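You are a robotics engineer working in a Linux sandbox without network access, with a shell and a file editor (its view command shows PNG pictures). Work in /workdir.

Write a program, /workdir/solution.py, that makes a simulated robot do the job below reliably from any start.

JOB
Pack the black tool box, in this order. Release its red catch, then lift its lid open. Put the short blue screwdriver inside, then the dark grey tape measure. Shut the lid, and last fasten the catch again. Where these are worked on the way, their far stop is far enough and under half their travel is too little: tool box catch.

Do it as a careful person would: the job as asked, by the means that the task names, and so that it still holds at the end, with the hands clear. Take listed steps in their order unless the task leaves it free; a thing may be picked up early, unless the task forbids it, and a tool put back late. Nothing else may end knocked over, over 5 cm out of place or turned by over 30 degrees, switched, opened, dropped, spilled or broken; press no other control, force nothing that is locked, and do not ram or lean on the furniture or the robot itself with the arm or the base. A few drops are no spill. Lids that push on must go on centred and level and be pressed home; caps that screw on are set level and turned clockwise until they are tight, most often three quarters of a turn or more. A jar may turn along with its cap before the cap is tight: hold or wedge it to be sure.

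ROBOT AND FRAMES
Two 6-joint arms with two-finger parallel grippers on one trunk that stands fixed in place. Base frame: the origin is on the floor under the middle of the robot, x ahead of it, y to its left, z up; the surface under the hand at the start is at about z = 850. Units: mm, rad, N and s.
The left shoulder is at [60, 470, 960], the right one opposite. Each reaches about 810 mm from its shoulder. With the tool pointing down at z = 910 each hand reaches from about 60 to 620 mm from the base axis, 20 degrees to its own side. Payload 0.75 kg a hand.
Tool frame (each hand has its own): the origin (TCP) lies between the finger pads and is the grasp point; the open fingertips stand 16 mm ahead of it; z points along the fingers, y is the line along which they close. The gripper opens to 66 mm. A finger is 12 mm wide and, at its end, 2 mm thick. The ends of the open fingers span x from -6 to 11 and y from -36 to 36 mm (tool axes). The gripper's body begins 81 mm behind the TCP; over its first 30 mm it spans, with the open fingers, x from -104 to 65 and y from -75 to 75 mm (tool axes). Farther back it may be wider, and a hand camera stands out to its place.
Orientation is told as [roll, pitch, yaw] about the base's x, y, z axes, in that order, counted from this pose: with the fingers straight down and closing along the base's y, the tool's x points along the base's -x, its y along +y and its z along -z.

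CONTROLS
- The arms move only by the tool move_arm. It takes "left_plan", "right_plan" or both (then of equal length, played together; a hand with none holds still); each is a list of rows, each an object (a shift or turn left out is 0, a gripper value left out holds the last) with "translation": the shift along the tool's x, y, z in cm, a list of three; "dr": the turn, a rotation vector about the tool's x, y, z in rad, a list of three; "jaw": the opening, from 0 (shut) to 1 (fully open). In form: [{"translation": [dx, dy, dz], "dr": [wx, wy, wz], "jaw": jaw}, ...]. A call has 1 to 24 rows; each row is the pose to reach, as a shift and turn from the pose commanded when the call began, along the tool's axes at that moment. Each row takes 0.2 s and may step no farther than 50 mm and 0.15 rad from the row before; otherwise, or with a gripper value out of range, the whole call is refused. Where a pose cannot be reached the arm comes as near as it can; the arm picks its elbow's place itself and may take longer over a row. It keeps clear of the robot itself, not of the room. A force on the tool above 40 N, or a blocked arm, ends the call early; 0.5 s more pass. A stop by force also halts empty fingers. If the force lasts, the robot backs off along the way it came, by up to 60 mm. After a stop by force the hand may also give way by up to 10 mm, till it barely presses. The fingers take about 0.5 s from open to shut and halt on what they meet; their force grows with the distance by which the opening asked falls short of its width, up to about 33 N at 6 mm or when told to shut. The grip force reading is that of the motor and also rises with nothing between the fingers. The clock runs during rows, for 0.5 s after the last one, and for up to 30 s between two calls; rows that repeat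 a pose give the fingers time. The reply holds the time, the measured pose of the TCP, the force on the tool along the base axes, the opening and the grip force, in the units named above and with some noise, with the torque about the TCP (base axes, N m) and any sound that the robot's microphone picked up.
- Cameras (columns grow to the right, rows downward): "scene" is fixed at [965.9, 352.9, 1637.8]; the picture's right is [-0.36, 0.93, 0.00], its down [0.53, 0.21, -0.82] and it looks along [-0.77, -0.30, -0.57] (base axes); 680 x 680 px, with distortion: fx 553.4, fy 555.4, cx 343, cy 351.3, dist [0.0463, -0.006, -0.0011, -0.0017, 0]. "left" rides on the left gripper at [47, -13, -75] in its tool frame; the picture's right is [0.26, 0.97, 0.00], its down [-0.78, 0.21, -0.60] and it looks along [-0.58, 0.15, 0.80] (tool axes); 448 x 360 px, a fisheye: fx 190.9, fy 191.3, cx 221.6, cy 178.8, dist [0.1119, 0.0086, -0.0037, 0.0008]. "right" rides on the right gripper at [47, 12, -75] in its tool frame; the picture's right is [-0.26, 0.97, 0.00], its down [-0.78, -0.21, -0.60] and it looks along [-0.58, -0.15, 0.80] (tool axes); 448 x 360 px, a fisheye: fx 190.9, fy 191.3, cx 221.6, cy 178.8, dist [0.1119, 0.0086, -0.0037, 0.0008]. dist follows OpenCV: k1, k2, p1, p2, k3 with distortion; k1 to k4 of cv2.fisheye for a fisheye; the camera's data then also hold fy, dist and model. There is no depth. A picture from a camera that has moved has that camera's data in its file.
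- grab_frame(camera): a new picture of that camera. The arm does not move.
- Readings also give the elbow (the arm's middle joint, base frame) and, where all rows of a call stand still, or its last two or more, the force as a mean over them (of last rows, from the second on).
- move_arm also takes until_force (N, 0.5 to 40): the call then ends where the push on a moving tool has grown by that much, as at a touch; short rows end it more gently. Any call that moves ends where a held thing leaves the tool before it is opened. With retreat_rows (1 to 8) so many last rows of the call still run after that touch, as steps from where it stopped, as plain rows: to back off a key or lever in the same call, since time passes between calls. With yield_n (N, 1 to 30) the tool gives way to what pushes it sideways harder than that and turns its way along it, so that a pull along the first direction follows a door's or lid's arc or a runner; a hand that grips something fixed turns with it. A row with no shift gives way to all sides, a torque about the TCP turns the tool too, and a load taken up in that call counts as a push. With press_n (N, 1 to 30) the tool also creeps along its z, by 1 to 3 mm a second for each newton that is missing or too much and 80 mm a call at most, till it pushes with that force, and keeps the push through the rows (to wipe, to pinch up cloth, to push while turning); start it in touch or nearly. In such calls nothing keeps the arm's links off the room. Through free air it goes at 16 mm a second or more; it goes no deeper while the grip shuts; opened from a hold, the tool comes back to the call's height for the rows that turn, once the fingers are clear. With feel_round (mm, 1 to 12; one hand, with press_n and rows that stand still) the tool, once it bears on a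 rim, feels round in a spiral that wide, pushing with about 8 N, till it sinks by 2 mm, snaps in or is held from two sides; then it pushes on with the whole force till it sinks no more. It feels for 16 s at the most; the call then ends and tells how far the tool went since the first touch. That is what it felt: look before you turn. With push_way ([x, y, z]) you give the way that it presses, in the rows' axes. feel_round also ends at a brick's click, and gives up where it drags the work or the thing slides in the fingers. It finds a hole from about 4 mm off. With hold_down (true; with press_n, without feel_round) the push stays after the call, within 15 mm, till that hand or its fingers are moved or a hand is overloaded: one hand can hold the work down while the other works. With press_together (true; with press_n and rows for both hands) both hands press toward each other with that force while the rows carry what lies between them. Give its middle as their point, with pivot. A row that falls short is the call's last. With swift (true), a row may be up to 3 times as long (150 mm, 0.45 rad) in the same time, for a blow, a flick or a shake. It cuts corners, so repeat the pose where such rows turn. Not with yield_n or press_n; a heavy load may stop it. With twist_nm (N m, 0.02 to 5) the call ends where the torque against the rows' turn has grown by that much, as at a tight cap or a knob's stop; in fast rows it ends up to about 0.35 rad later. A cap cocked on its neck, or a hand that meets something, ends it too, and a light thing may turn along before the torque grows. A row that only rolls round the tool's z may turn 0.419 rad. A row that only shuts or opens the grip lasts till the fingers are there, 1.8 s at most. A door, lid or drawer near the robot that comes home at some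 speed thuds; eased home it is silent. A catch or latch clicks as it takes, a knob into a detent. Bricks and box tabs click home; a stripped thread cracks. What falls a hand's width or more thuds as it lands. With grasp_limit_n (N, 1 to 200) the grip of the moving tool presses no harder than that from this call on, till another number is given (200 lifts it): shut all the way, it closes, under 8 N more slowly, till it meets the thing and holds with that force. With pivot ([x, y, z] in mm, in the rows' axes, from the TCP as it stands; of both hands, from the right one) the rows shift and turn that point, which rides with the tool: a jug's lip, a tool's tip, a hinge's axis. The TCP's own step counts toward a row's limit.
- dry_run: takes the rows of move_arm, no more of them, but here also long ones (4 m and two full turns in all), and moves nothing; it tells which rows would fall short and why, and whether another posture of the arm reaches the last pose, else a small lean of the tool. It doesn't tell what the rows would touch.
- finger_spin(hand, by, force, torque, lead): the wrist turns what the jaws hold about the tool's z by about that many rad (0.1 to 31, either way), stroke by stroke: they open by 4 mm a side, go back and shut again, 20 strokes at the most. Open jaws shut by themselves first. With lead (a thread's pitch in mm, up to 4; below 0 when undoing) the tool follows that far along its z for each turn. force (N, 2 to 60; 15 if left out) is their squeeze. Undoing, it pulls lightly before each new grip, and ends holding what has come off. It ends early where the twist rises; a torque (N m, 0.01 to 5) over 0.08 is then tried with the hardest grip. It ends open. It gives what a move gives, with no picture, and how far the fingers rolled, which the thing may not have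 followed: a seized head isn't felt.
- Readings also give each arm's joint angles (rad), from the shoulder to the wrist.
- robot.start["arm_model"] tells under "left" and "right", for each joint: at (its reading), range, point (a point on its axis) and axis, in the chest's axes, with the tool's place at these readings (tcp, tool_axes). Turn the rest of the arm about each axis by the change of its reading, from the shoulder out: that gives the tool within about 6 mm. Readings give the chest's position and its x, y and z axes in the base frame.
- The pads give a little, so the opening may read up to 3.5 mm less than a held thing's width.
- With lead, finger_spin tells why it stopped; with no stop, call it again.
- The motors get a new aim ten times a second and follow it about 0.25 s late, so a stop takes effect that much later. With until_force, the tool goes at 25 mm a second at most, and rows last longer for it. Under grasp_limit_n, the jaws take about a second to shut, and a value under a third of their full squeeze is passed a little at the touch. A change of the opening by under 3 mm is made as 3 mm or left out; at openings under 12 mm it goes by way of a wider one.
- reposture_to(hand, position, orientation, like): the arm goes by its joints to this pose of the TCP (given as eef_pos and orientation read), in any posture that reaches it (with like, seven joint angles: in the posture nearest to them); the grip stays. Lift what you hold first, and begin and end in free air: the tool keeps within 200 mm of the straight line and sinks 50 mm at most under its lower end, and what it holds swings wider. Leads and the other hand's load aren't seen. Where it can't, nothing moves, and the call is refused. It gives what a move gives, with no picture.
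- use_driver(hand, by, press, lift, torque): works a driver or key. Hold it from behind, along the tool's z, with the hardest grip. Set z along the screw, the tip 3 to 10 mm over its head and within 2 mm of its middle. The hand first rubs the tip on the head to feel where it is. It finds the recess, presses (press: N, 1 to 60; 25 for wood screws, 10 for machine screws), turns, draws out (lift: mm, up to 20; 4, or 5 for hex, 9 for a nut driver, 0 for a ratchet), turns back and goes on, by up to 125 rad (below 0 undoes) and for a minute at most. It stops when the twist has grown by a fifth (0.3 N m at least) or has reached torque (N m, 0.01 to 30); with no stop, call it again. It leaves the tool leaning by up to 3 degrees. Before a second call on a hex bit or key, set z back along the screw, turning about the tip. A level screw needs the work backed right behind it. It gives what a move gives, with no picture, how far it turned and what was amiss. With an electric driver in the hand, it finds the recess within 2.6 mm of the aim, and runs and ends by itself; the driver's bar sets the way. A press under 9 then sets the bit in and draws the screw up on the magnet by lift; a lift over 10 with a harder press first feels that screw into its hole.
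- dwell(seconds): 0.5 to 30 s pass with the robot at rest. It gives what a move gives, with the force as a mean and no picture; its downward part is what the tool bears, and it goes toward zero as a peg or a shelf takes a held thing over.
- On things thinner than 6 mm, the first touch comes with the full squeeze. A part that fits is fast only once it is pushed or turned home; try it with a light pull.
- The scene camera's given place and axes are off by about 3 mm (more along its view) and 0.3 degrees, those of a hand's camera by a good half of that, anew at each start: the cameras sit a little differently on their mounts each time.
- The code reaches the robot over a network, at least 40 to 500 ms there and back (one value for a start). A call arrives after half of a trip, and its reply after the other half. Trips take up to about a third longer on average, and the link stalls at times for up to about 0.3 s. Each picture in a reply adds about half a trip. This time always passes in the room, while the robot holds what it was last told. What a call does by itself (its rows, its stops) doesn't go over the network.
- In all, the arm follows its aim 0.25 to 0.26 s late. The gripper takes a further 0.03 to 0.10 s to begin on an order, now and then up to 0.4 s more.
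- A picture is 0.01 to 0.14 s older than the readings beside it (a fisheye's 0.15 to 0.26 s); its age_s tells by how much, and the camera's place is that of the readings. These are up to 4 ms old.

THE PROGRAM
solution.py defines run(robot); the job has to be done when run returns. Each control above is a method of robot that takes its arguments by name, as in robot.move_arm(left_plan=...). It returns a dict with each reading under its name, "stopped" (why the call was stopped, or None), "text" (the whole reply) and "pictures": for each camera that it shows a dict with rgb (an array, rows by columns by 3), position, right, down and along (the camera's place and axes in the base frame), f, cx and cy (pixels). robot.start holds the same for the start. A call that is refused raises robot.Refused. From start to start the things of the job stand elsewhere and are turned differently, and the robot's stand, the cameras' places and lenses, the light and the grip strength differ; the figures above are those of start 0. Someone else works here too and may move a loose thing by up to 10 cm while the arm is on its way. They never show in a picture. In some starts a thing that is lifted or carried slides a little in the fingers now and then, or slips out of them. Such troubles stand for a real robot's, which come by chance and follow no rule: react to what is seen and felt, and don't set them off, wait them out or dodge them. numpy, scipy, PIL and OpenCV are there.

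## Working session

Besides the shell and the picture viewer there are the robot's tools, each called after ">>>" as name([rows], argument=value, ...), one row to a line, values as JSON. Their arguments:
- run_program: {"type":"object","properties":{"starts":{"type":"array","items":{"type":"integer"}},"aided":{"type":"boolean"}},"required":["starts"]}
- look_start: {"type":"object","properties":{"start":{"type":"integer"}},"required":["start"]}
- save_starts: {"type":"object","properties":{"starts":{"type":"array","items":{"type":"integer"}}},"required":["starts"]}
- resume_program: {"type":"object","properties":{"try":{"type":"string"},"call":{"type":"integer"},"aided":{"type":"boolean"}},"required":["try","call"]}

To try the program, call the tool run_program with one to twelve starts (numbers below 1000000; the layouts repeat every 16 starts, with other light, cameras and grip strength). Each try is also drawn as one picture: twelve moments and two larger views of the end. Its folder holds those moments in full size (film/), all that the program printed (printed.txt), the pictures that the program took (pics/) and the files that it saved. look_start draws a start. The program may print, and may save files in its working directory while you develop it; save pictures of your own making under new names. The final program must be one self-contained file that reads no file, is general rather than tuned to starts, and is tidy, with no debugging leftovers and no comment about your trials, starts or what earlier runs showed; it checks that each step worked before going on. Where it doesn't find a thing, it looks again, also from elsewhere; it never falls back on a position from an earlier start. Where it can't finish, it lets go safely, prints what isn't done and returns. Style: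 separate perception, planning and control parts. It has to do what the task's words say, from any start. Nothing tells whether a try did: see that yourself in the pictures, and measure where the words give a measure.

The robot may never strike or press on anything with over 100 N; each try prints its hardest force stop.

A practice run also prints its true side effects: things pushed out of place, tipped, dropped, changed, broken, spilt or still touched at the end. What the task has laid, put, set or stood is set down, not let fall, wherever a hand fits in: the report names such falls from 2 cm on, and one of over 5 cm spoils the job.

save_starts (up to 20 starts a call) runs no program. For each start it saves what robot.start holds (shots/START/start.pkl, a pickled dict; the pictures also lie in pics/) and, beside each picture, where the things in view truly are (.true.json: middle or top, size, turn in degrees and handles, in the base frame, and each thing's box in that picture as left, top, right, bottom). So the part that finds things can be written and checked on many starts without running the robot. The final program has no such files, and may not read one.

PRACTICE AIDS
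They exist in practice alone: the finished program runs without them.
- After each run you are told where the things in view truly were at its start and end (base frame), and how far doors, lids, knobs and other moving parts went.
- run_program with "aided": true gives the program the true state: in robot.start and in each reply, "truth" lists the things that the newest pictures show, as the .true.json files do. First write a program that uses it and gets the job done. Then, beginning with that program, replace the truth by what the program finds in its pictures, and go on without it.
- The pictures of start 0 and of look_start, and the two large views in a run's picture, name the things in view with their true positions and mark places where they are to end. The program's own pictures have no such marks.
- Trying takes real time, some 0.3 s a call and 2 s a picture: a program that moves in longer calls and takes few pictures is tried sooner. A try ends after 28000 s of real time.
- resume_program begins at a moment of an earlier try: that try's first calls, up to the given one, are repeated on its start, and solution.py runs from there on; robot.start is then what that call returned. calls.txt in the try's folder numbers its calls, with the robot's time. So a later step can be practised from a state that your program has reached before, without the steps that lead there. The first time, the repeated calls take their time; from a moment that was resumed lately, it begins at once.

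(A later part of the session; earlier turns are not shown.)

```bash
cd /workdir; ls; ls dev runs; wc -l dev/*.py; cat dev/build.sh
```

```text
dev
pics
runs
shots
solution.py
start0
tmp
dev:
S.py
build.sh
core.py
dbg.py
devutil.py
e1.py
e2.py
e3.py
e4.py
e5.py
e6.py
fit.py
lib.py
mk.sh
p1_geometry.py
p2a_camera.py
p2b_world.py
p2c_things.py
p3a_planning.py
p3b_strokes.py
p4_control.py
p5_rig.py
p6_job.py
rig.py
t.py
t2.py

runs:
002_start3
003_start12
003_start22
003_start3
004_start3
005_start25
005_start3
006_start12
007_start3
008_start0
008_start11
009_start0
009_start11
  1666 dev/S.py
  1586 dev/core.py
    30 dev/dbg.py
    80 dev/devutil.py
    18 dev/e1.py
    31 dev/e2.py
    15 dev/e3.py
    15 dev/e4.py
    44 dev/e5.py
    68 dev/e6.py
    78 dev/fit.py
    88 dev/lib.py
   201 dev/p1_geometry.py
   108 dev/p2a_camera.py
   266 dev/p2b_world.py
   166 dev/p2c_things.py
   167 dev/p3a_planning.py
   102 dev/p3b_strokes.py
   133 dev/p4_control.py
   134 dev/p5_rig.py
   309 dev/p6_job.py
    84 dev/rig.py
    13 dev/t.py
    30 dev/t2.py
  5432 total
#!/bin/bash
cd /workdir/dev
cat p[0-9]*.py > core.py
cat core.py devutil.py > S.py
if [ -n "$1" ]; then cat S.py "$@" | grep -v '^from S import' > ../solution.py; fi
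```

```bash
cd /workdir; cat dev/p1_geometry.py dev/p2a_camera.py dev/p2b_world.py
```

```text
"""Pack the tool box: release the catch, open the lid, stow the screwdriver and the
tape measure, shut the lid and fasten the catch.

Parts: geometry, perception, planning, control, and the job that ties them together.
Lengths are in mm, angles in rad, and a pose is a 4 x 4 matrix.
"""
from collections import namedtuple
from functools import cached_property
from itertools import chain

import cv2
import numpy as np
from scipy import ndimage
from scipy.spatial.transform import Rotation

rad = np.radians
X, Y, Z = np.eye(3)
HANDS = ("left", "right")


def other(hand):
    return HANDS[hand == "left"]


def side_of(hand):
    return 1 if hand == "left" else -1


class Trouble(Exception):
    """A step could not be done or could not be confirmed."""


# ======================================================================================
# Geometry
# ======================================================================================

def unit(v):
    return np.asarray(v, float) / np.linalg.norm(v, axis=-1, keepdims=True)


def turn(axis, angle):
    """Rotation matrix about a unit axis; an array of angles gives a stack of them."""
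    k = np.cross(np.eye(3), axis)
    angle = np.asarray(angle, float)[..., None, None]
    return np.eye(3) + np.sin(angle) * k + (1 - np.cos(angle)) * (k @ k)


def pose(axes=np.eye(3), origin=(0, 0, 0)):
    T = np.zeros(np.shape(axes)[:-2] + (4, 4))
    T[..., :3, :3], T[..., :3, 3], T[..., 3, 3] = axes, origin, 1
    return T


def shift(*by):
    return pose(origin=np.ravel(by))


def inverse(T):
    return np.linalg.inv(T)


def place(T, points):
    return np.asarray(points, float) @ T[:3, :3].T + T[:3, 3]


def about(axis, point, angle):
    R = turn(axis, angle)
    return pose(R, point - R @ point)


def aimed(z, x):
    """Axes with z as given and x as near to the given direction as it can be."""
    z = unit(z)
    x = unit(x - z * np.dot(x, z))
    return np.stack([x, np.cross(z, x), z], 1)


DOWN = turn(Y, np.pi)


def rotvec(R):
    return Rotation.from_matrix(R).as_rotvec()


def apart(A, B):
    """Distance and angle between two poses."""
    return np.linalg.norm(A[:3, 3] - B[:3, 3]), np.linalg.norm(rotvec(A[:3, :3].T @ B[:3, :3]))


def line(A, B, step=10.0):
    """Poses along the straight way from A (left out) to B."""
    spin, way = rotvec(A[:3, :3].T @ B[:3, :3]), B[:3, 3] - A[:3, 3]
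    n = int(max(np.linalg.norm(way) / step, np.linalg.norm(spin) / 0.05)) + 1
    return [pose(A[:3, :3] @ Rotation.from_rotvec(spin * t).as_matrix(), A[:3, 3] + way * t)
            for t in np.arange(1, n + 1) / n]


class Block:
    """A cuboid between two corners, in some frame."""

    def __init__(self, low, high, frame=np.eye(4)):
        low, high = np.minimum(low, high), np.maximum(low, high)
        self.frame, self.half = frame @ shift((low + high) / 2), (high - low) / 2

    def local(self, points):
        return (points - self.frame[:3, 3]) @ self.frame[:3, :3]

    def corners(self):
        return place(self.frame, (np.indices((2, 2, 2)).reshape(3, -1).T * 2 - 1) * self.half)

    def distance(self, points):
        d = np.abs(self.local(points)) - self.half
        return np.linalg.norm(np.maximum(d, 0), axis=-1) + np.minimum(d.max(-1), 0)

    def hides(self, eye, points):
        """Whether the sight line from the eye to each point passes through the block."""
        start = self.local(eye)
        way = self.local(points) - start + 1e-9
        a, b = (-(self.half - 0.3) - start) / way, (self.half - 0.3 - start) / way
        enter, leave = np.minimum(a, b).max(-1), np.maximum(a, b).min(-1)
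        return (enter < leave) & (enter < 1) & (leave > 0)


# The tool box, in its own frame: origin under its middle, x out through the front, z up.
BENCH_Z = 850.0
BOX_HALF_DEPTH, BOX_HALF_LENGTH, BOX_RIM, BOX_TOP, BOX_WALL = 100.0, 200.0, 120.0, 148.0, 3.0
LID_HINGE, LID_STOP = np.array([-104.0, 0, 119]), rad(105)
HANDLE_Z, HANDLE_HALF_LENGTH, HANDLE_RADIUS = 184.0, 60.0, 6.0
CATCH_PIVOT, CATCH_STOP = np.array([100.0, 0, 89]), rad(70)
TAB_LOW, TAB_HIGH = np.array([112.0, -19, 106]), np.array([135.0, -13, 132])


def lid_turn(angle):
    return about(-Y, LID_HINGE, angle)


def catch_turn(angle):
    return about(X, CATCH_PIVOT, angle)


def box_walls(frame=np.eye(4)):
    d, l, w = BOX_HALF_DEPTH, BOX_HALF_LENGTH, BOX_WALL
    return ([Block([s * d, -l, 0], [s * (d - w), l, BOX_RIM], frame) for s in (1, -1)]
            + [Block([-d, s * l, 0], [d, s * (l - w), BOX_RIM], frame) for s in (1, -1)])


def box_block(bottom, top, frame=np.eye(4)):
    return Block([-BOX_HALF_DEPTH, -BOX_HALF_LENGTH, bottom], [BOX_HALF_DEPTH, BOX_HALF_LENGTH, top], frame)


class Kinematics:
    """One arm: pan, shoulder, elbow, forearm roll, wrist pitch and wrist roll.

    Pan and both rolls count counter-clockwise for either arm.
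    """

    MOVING = [0, 1, 3, 4, 5, 6]

    def __init__(self, hand, start):
        model = start["arm_model"][hand]
        chest = pose(np.transpose(start["chest axes"]), start["chest position"])
        point, axis = np.array(model["point"]), np.array(model["axis"])
        self.hand = hand
        self.shoulder = place(chest, point[1])
        upper, fore = point[3] - point[1], point[5] - point[3]
        self.lengths = np.linalg.norm([upper, fore, model["tcp"] - point[5]], axis=1)
        self.signs = np.sign([axis[0, 2], 1, 1, axis[4] @ fore, 1, axis[6] @ np.array(model["tool_axes"])[2]])
        self.crank = np.arctan2(upper @ np.cross(axis[1], Z), upper[2]) - model["at"][1]
        limits = np.sort(np.array(model["range"])[self.MOVING] * self.signs[:, None], 1)
        self.low, self.high = limits.T

    def read(self, reply):
        return np.array(reply[self.hand + "_joint angles"])[self.MOVING] * self.signs

    def links(self, q):
        """Elbow, wrist and tool pose for one posture or a stack of them."""
        q = np.asarray(q)
        pan = turn(Z, q[..., 0])
        elbow = self.shoulder + (pan @ turn(Y, q[..., 1] + self.crank))[..., 2] * self.lengths[0]
        fore = pan @ turn(Y, q[..., 1] + q[..., 2])
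        wrist = elbow + fore[..., 2] * self.lengths[1]
        axes = fore @ turn(Z, q[..., 3]) @ turn(Y, q[..., 4]) @ turn(Z, q[..., 5])
        return elbow, wrist, pose(axes, wrist + axes[..., 2] * self.lengths[2])

    def tool(self, q):
        return self.links(q)[2]

    def posture(self, T):
        """Joint angles for tool poses, elbow up and wrist bent forward; NaN out of reach."""
        upper, fore, hand = self.lengths
        w = T[..., :3, 3] - hand * T[..., :3, 2] - self.shoulder
        d = np.linalg.norm(w, axis=-1)
        d = np.where(d < upper + fore - 0.1, d, np.nan)
        pan, lean = np.arctan2(w[..., 1], w[..., 0]), np.arctan2(np.hypot(w[..., 0], w[..., 1]), w[..., 2])
        first = lean - np.arccos((upper ** 2 + d ** 2 - fore ** 2) / (2 * upper * d)) - self.crank
        second = lean + np.arccos((fore ** 2 + d ** 2 - upper ** 2) / (2 * fore * d))
        M = np.swapaxes(turn(Z, pan) @ turn(Y, second), -1, -2) @ T[..., :3, :3]
        return np.stack([pan, first, second - first, np.arctan2(M[..., 1, 2], M[..., 0, 2]),
                         np.arccos(np.clip(M[..., 2, 2], -1, 1)), np.arctan2(M[..., 2, 1], -M[..., 2, 0])], -1)


# ======================================================================================
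# Perception: pictures
# ======================================================================================

def finger_outline(gap, side):
    """Corners of one finger's hull in the tool frame."""
    rings = [(16, -3, 9, 0, 2.5), (-15, -12, 18, 0, 15), (-45, -21, 27, 3, 27), (-60, -25, 31, 4, 28),
             (-80, -20, 26, 4, 28)]
    return np.array([[x, side * (gap / 2 + y), z] for z, x0, x1, y0, y1 in rings
                     for x in (x0, x1) for y in (y0, y1)], float)


class View:
    """A picture with its lens and nominal place, the state of the arm that carries the camera,
    and blocks that stand for the arms in the way."""

    def __init__(self, name, picture, screens=(), tool=None, q=None, gap=None):
        self.name, self.lens, self.screens, self.q = name, picture, screens, q
        self.frame = pose(np.stack([picture[k] for k in ("right", "down", "along")], 1), picture["position"])
        self.rgb = np.asarray(picture["rgb"], np.float32)
        height, width = self.rgb.shape[:2]
        self.usable = np.zeros((height, width), np.uint8)
        self.usable[2:-2, 2:-2] = 1
        self.mount = None if tool is None else inverse(tool) @ self.frame
        if tool is not None:
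            self._mask_hand(gap)
        self._slopes = {}

    def _mask_hand(self, gap):
        """Leaves out the fingers, the gripper's body and the fisheye's dark corners."""
        rows, cols = np.indices(self.usable.shape)
        rays = self.rays(np.stack([cols, rows], -1))
        hidden = (rays[..., 2] < np.cos(rad(61.5))) | (rays @ self.mount[2, :3] < 0.17)
        hidden = hidden.astype(np.uint8)
        for side in (1, -1):
            corners = finger_outline(gap, side)
            for ring in range(0, len(corners) - 4, 4):
                hull = self.project(place(inverse(self.mount), corners[ring:ring + 8]))
                cv2.fillConvexPoly(hidden, cv2.convexHull(np.round(hull).astype(np.int32)), 1)
        self.usable[cv2.dilate(hidden, np.ones((9, 9), np.uint8)) > 0] = 0

    def project(self, points):
        """Pixels of points given in the camera's frame."""
        x, y, z = np.moveaxis(points, -1, 0)
        k = self.lens["dist"]
        if self.lens["model"] == "fisheye":
            r = np.hypot(x, y) + 1e-9
            t = np.minimum(np.arctan2(r, z), 1.7)
            scale = t * np.polyval([k[3], k[2], k[1], k[0], 1], t * t) / r
            a, b = x * scale, y * scale
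        else:
            x, y = x / np.maximum(z, 1), y / np.maximum(z, 1)
            r2 = np.minimum(x * x + y * y, 2)
            scale = np.polyval([k[4], k[1], k[0], 1], r2)
            a = x * scale + 2 * k[2] * x * y + k[3] * (r2 + 2 * x * x)
            b = y * scale + k[2] * (r2 + 2 * y * y) + 2 * k[3] * x * y
        return np.stack([self.lens["f"] * a + self.lens["cx"], self.lens["fy"] * b + self.lens["cy"]], -1)

    def rays(self, pixels):
        """Unit directions of pixels in the camera's frame."""
        focal, k = np.array([self.lens["f"], self.lens["fy"]]), self.lens["dist"]
        flat = (np.asarray(pixels, float) - [self.lens["cx"], self.lens["cy"]]) / focal
        if self.lens["model"] == "fisheye":
            r = np.linalg.norm(flat, axis=-1, keepdims=True) + 1e-9
            table = np.linspace(0, 1.7, 400)
            t = np.interp(r, table * np.polyval([k[3], k[2], k[1], k[0], 1], table ** 2), table)
            return np.concatenate([flat * np.sin(t) / r, np.cos(t)], -1)
        ray = np.concatenate([flat, np.ones(flat.shape[:-1] + (1,))], -1)
        for _ in range(6):
            ray[..., :2] += (pixels - self.project(ray)) / focal
        return unit(ray)

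    def channel(self, kind):
        """Log brightness or redness, both nearly free of exposure."""
        r, g, b = np.moveaxis(self.rgb, -1, 0)
        if kind == "red":
            return np.clip((r - np.maximum(g, 0.9 * b)) / (r + 40), 0, 0.3) * 3
        return np.log((r + g + b) / 3 + 20)

    def slopes(self, kind):
        if kind not in self._slopes:
            image = self.channel(kind)
            self._slopes[kind] = [ndimage.gaussian_filter(image, 1.0, order=o) * self.usable for o in ((0, 1), (1, 0))]
        return self._slopes[kind]

    @cached_property
    def colours(self):
        """How far each pixel looks blue, olive, red and dark, from 0 to 1, with the colour cast taken out."""
        smooth = ndimage.gaussian_filter(self.rgb, (0.6, 0.6, 0))
        grey, warmth = smooth.mean(2), np.log((smooth[..., 0] + 10) / (smooth[..., 2] + 10))
        clipped = smooth.max(2) > 240
        sound = (grey > 12) & ~clipped
        low, high, bench = np.percentile(grey[sound], [30, 70, 85])
        neutrals = [sound & (grey <= low), sound & (grey >= high)]
        warmth -= np.interp(grey, [np.median(grey[n]) for n in neutrals], [np.median(warmth[n]) for n in neutrals])
        return {"blue": ramp(warmth, -0.18, -0.36), "red": ramp(self.channel("red"), 0.15, 0.55),
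                "olive": ramp(warmth, 0.06, 0.15) * ramp(warmth, 0.6, 0.45) * ramp(grey, 190, 160),
                "dark": ramp(grey / max(bench, 160), 0.75, 0.55)}


def ramp(values, none, full):
    return np.clip((values - none) / (full - none), 0, 1)


def sample(image, pixels):
    return ndimage.map_coordinates(image, [pixels[..., 1], pixels[..., 0]], order=1, cval=0, output=float)


# ======================================================================================
# Perception: where the box is, and where the hands truly are
# ======================================================================================

BODY, LID, CATCH = range(3)
Marks = namedtuple("Marks", "point along outward part")


def block_edges(block, eye, part, outline_only=False):
    """Points on the edges of a block that face the eye; outward is set on its outline."""
    marks, axes = [], block.frame[:3, :3].T
    for a in range(3):
        b, c = (a + 1) % 3, (a + 2) % 3
        for first, second in [(s * axes[b], t * axes[c]) for s in (1, -1) for t in (1, -1)]:
            middle = block.frame[:3, 3] + first * block.half[b] + second * block.half[c]
            facing = [(eye - middle) @ normal > 0 for normal in (first, second)]
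            if not any(facing) or (outline_only and all(facing)):
                continue
            steps = np.arange(-block.half[a] + 2, block.half[a] - 1, 2.0)
            outward = 0 * first if all(facing) else first + second
            marks += [(middle + axes[a] * s, axes[a], outward, part) for s in steps]
    return marks


def rod_edges(start, end, radius, eye, part):
    along = unit(np.subtract(end, start))
    side = unit(np.cross(along, eye - start))
    return [(start + along * s + side * radius * k, along, 0 * side, part)
            for k in (1, -1) for s in np.arange(0, np.linalg.norm(np.subtract(end, start)), 2.0)]


def part_frames(lid, catch):
    return np.stack([np.eye(4), lid_turn(lid), catch_turn(catch)])


def box_marks(eye, lid, catch, with_tab=True):
    """The box's edges that can be seen from the eye, each in the frame of its own part."""
    frames = part_frames(lid, catch)
    lid_eye, catch_eye = (place(inverse(frames[part]), eye) for part in (LID, CATCH))
    if lid < rad(2):
        solids = [box_block(0, BOX_TOP)]
        marks = block_edges(solids[0], eye, BODY)
    else:
        solids = [box_block(0, BOX_RIM), box_block(BOX_RIM, BOX_TOP, frames[LID])]
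        marks = block_edges(solids[0], eye, BODY) + block_edges(box_block(BOX_RIM, BOX_TOP), lid_eye, LID)
    end, bend = HANDLE_HALF_LENGTH, 14
    marks += rod_edges(np.array([0, bend - end, HANDLE_Z]), [0, end - bend, HANDLE_Z], HANDLE_RADIUS, lid_eye, LID)
    for y in (end, -end):
        marks += rod_edges(np.array([0, y, BOX_TOP + 3]), [0, y, HANDLE_Z - bend], HANDLE_RADIUS, lid_eye, LID)
    if with_tab:
        marks += block_edges(Block(TAB_LOW, TAB_HIGH), catch_eye, CATCH, outline_only=True)
    marks = Marks(*map(np.array, zip(*marks)))
    points = carried(frames, marks.part, marks.point)
    return pick(marks, ~np.any([solid.hides(eye, points) for solid in solids], 0))


def pick(marks, which):
    return Marks(*(field[which] for field in marks))


def carried(frames, part, points):
    return np.einsum("nij,nj->ni", frames[part, :3, :3], points) + frames[part, :3, 3]


def edge_candidates(view, pixels, normal, darker_inside, red, reach, count=8):
    """For each mark, the strongest picture edges across it: their offsets and weights."""
    offsets = np.arange(-reach, reach + 0.25, 0.5)
    probe = pixels[:, None] + offsets[:, None] * normal[:, None]
    gx, gy = (sample(g, probe) for g in view.slopes("grey"))
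    if red.any():
        gx[red], gy[red] = (-sample(g, probe[red]) for g in view.slopes("red"))
    signed = gx * normal[:, :1] + gy * normal[:, 1:]
    across, along = np.abs(signed), np.abs(gx * normal[:, 1:] - gy * normal[:, :1])
    before, after = np.roll(across, 1, 1), np.roll(across, -1, 1)
    peak = (across > before) & (across >= after) & (across > 0.012)
    peak[:, [0, -1]] = False
    weight = peak * across / (across + 0.03) * np.clip(1 - (2 * along / (across + 1e-6)) ** 2, 0, 1)
    weight *= np.where(darker_inside[:, None] & (signed < 0), np.where(red, 0, 0.6)[:, None], 1)
    exact = offsets + 0.25 * (after - before) / np.maximum(2 * across - after - before, 1e-9)
    best = np.argsort(-weight, 1)[:, :count]
    return np.take_along_axis(exact, best, 1), np.take_along_axis(weight, best, 1)


def best_alignment(slope, offset, weight, worth, prior, reach, tries, spread):
    """The step, in units of the prior's deviation, that lays most marks on picture edges.

    slope gives each mark's motion in pixels per unit step. Many random steps are scored,
    and the best are refined under a tolerance that narrows.
    """
    grid, rows = np.arange(-reach, reach + 0.25, 0.5), np.arange(len(slope))
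    rng, size = np.random.default_rng(0), slope.shape[1]
    steps = np.vstack([np.zeros((1, size)), rng.normal(size=(tries, size)) * spread])

    def cells(steps):
        return np.clip(np.round((steps @ slope.T + reach) * 2).astype(int), 0, len(grid) - 1)

    for tolerance, keep in ((5, 200), (3, 100), (2, 40), (1.2, 10), (1, 1)) if tries else ((1.2, 1),):
        tolerance = min(tolerance, reach / 4 + 0.3)
        pull = weight[:, :, None] * np.exp(-0.5 * ((offset[:, :, None] - grid) / tolerance) ** 2)
        target, pull = np.take_along_axis(offset, pull.argmax(1), 1), pull.max(1)
        pull[:, [0, -1]] = 0
        score = pull[rows, cells(steps)] @ worth - 0.5 * ((steps + prior) ** 2).sum(1)
        steps = steps[np.argsort(-score)[:keep]]
        for _ in range(4):
            at = cells(steps)
            w = pull[rows, at] * worth / tolerance ** 2
            information = (slope.T * w[:, None, :]) @ slope + np.eye(size)
            steps = np.linalg.solve(information, ((w * target[rows, at]) @ slope - prior)[..., None])[..., 0]
    return steps[0], information[0], pull[rows, cells(steps)][0]


Fit = namedtuple("Fit", "state spread share score surprise")


class World:
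    """A Kalman estimate of the box's pose, its lid and catch angles, the offsets between each
    arm's joint readings and its true joint angles, and the error of each camera's mount."""

    BOX, LID_ANGLE, CATCH_ANGLE = slice(0, 4), 4, 5
    OFFSETS = {"left": slice(6, 12), "right": slice(12, 18)}
    MOUNTS = {"left": slice(18, 24), "right": slice(24, 30), "scene": slice(30, 36)}

    def __init__(self, kinematics):
        self.kinematics = kinematics
        self.state, self.spread = np.zeros(36), np.zeros((36, 36))
        self.assume(self.BOX, [0, 0, BENCH_Z, 0], [1, 1, 1, 1])
        self.assume(self.LID_ANGLE, 0, 1e-4)
        self.assume(self.CATCH_ANGLE, 0, rad(1))
        self.assume(self.MOUNTS["scene"], 0, [4, 4, 6] + [rad(0.35)] * 3)
        for hand in HANDS:
            self.assume(self.MOUNTS[hand], 0, [1, 1, 1.5] + [rad(0.2)] * 3)
            self.spread[self.OFFSETS[hand], self.OFFSETS[hand]] = self._offset_prior(kinematics[hand])

    @staticmethod
    def _offset_prior(kinematics):
        """Joint offsets may turn the hand by degrees, but shift a hanging tool only a little."""
        q = rad([0, 0, 90, 0, 90, 0])
        slope = (kinematics.tool(q + 1e-4 * np.eye(6))[:, :3, 3] - kinematics.tool(q)[:3, 3]).T / 1e-4
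        return inverse(np.diag(rad([2, 1.5, 1.5, 5, 3, 3]) ** -2.0) + slope.T @ slope / 8.0 ** 2)

    def assume(self, where, value, deviation):
        """Sets part of the state afresh."""
        index = np.atleast_1d(np.arange(len(self.state))[where])
        self.state[index] = value
        self.spread[index, :] = self.spread[:, index] = 0
        self.spread[index, index] = np.square(deviation)

    def loosen(self, where, deviation):
        index = np.atleast_1d(np.arange(len(self.state))[where])
        self.spread[index, index] += np.square(deviation)

    def box(self, state=None):
        x, y, z, yaw = (self.state if state is None else state)[self.BOX]
        return pose(turn(Z, yaw), [x, y, z])

    @property
    def lid(self):
        return self.state[self.LID_ANGLE]

    @property
    def catch(self):
        return self.state[self.CATCH_ANGLE]

    def offsets(self, hand):
        return self.state[self.OFFSETS[hand]]

    def camera(self, view, state=None):
        """The true pose of a view's camera."""
        state = self.state if state is None else state
        error = state[self.MOUNTS[view.name]]
        frame = view.frame
        if view.name in HANDS:
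            frame = self.kinematics[view.name].tool(view.q + state[self.OFFSETS[view.name]]) @ view.mount
        return frame @ pose(Rotation.from_rotvec(error[3:]).as_matrix(), error[:3])

    def box_to_camera(self, view, state=None):
        return inverse(self.camera(view, state)) @ self.box(state)

    def _pixels(self, view, state, part, points):
        frames = self.box_to_camera(view, state) @ part_frames(state[self.LID_ANGLE], state[self.CATCH_ANGLE])
        return view.project(carried(frames, part, points))

    def _measure(self, view, state, reach, with_tab):
        """The marks in one view, evenly spaced in the picture, and the edges found across them."""
        eye = inverse(self.box_to_camera(view, state))[:3, 3]
        marks = box_marks(eye, state[self.LID_ANGLE], state[self.CATCH_ANGLE], with_tab)
        pixels, ahead, outside = (self._pixels(view, state, marks.part, marks.point + step)
                                  for step in (0, marks.along, marks.outward))
        stride = 2 * np.linalg.norm(ahead - pixels, axis=1)
        keep = np.diff(np.floor(np.cumsum(stride) / 4), prepend=0) > 0
        near = cv2.dilate(view.usable, np.ones((reach, reach), np.uint8)) if reach > 20 else view.usable
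        keep &= sample(near, pixels) > 0.99
        points = carried(self.box(state) @ part_frames(state[self.LID_ANGLE], state[self.CATCH_ANGLE]), marks.part, marks.point)
        for screen in view.screens:
            keep &= ~screen.hides(view.frame[:3, 3], points)
        marks, pixels = pick(marks, keep), pixels[keep]
        normal = unit((ahead[keep] - pixels)[:, ::-1] * [1, -1])
        side = ((outside[keep] - pixels) * normal).sum(1)
        normal[side < 0] *= -1
        return marks, pixels, normal, edge_candidates(view, pixels, normal, side != 0, marks.part == CATCH, reach)

    def fit(self, views, with_tab=True, tries=4000):
        """Aligns the box's model with the edges in the views; None if too little of it shows."""
        used = np.zeros(len(self.state), bool)
        used[:6] = True
        for view in views:
            used[self.MOUNTS[view.name]] = True
            if view.name in HANDS:
                used[self.OFFSETS[view.name]] = True
        root = np.linalg.cholesky(self.spread[np.ix_(used, used)])
        basis = np.linalg.solve(root, self.spread[used]).T
        total = np.zeros(used.sum())
        for reach, count, spread in ((44, tries, 1.0), (12, tries // 4, 0.25), (5, 0, 0), (4, 0, 0)):
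            state, found = self.state + basis @ total, []
            for view in views:
                marks, pixels, normal, (offset, weight) = self._measure(view, state, reach, with_tab)
                slope = [((self._pixels(view, state + 0.01 * b, marks.part, marks.point) - pixels) * normal).sum(1)
                         for b in basis.T]
                found.append((100 * np.transpose(slope), offset, weight, np.where(marks.part == CATCH, 1.5, 0.5)))
            slope, offset, weight, worth = map(np.concatenate, zip(*found))
            if len(slope) < 30:
                return None
            step, information, hit = best_alignment(slope, offset, weight, worth, total, reach, count, spread)
            total = total + step
        spread = self.spread - basis @ (np.eye(len(total)) - inverse(information)) @ basis.T
        return Fit(self.state + basis @ total, spread, np.mean(hit > 0.15), hit @ worth, np.linalg.norm(total))

    def accept(self, fit):
        self.state, self.spread = fit.state.copy(), fit.spread.copy()

    def agreement(self, view, state, tolerance=3.0, with_tab=False):
        """How many of the model's marks lie near a picture edge, and how many are in view."""
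        offset, weight = self._measure(view, state, int(2 * tolerance + 1), with_tab)[3]
        return (weight * np.exp(-0.5 * (offset / tolerance) ** 2)).max(1, initial=0).sum(), len(weight)

    def on_level(self, view, pixels, z):
        """Where the sight lines of pixels meet the level plane at height z."""
        camera = self.camera(view)
        rays = view.rays(pixels) @ camera[:3, :3].T
        return camera[:3, 3] + rays * (z - camera[2, 3]) / np.minimum(rays[..., 2:], -1e-6)

    def find_box(self, view):
        """Searches a view for the box with its lid shut: every red spot is tried as the
        catch's tab, with the box turned every way about it."""
        labels, count = ndimage.label((ndimage.gaussian_filter(view.channel("red"), 0.7) > 0.5) & (view.usable > 0))
        tab = place(catch_turn(self.catch), (TAB_LOW + TAB_HIGH) / 2)
        guesses = []
        for label in range(1, count + 1):
            pixels = np.argwhere(labels == label)[:, ::-1]
            spot = self.on_level(view, pixels.mean(0), BENCH_Z + tab[2])
            area = len(pixels) * (np.linalg.norm(spot - view.frame[:3, 3]) / view.lens["f"]) ** 2
            r, g, b = view.rgb[labels == label].mean(0)
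            if not (40 < area < 1500 and 0 < spot[0] < 750 and abs(spot[1]) < 450 and g - b < 0.4 * (r - g)):
                continue
            for yaw in rad(np.arange(-180, 180, 3.0)):
                state = self.state.copy()
                state[self.BOX] = [*(spot - turn(Z, yaw) @ tab)[:2], BENCH_Z, yaw]
                guesses.append((self.agreement(view, state, 4.0)[0], state[self.BOX]))
        before, fits = Fit(self.state.copy(), self.spread.copy(), 0, 0, 0), []
        for _, guess in sorted(guesses, key=lambda g: -g[0])[:6]:
            self.assume(self.BOX, guess, [10, 10, 1, rad(3)])
            fits.append(self.fit([view], tries=1000))
            self.accept(before)
        return max(filter(None, fits), key=lambda fit: fit.score, default=None)
```

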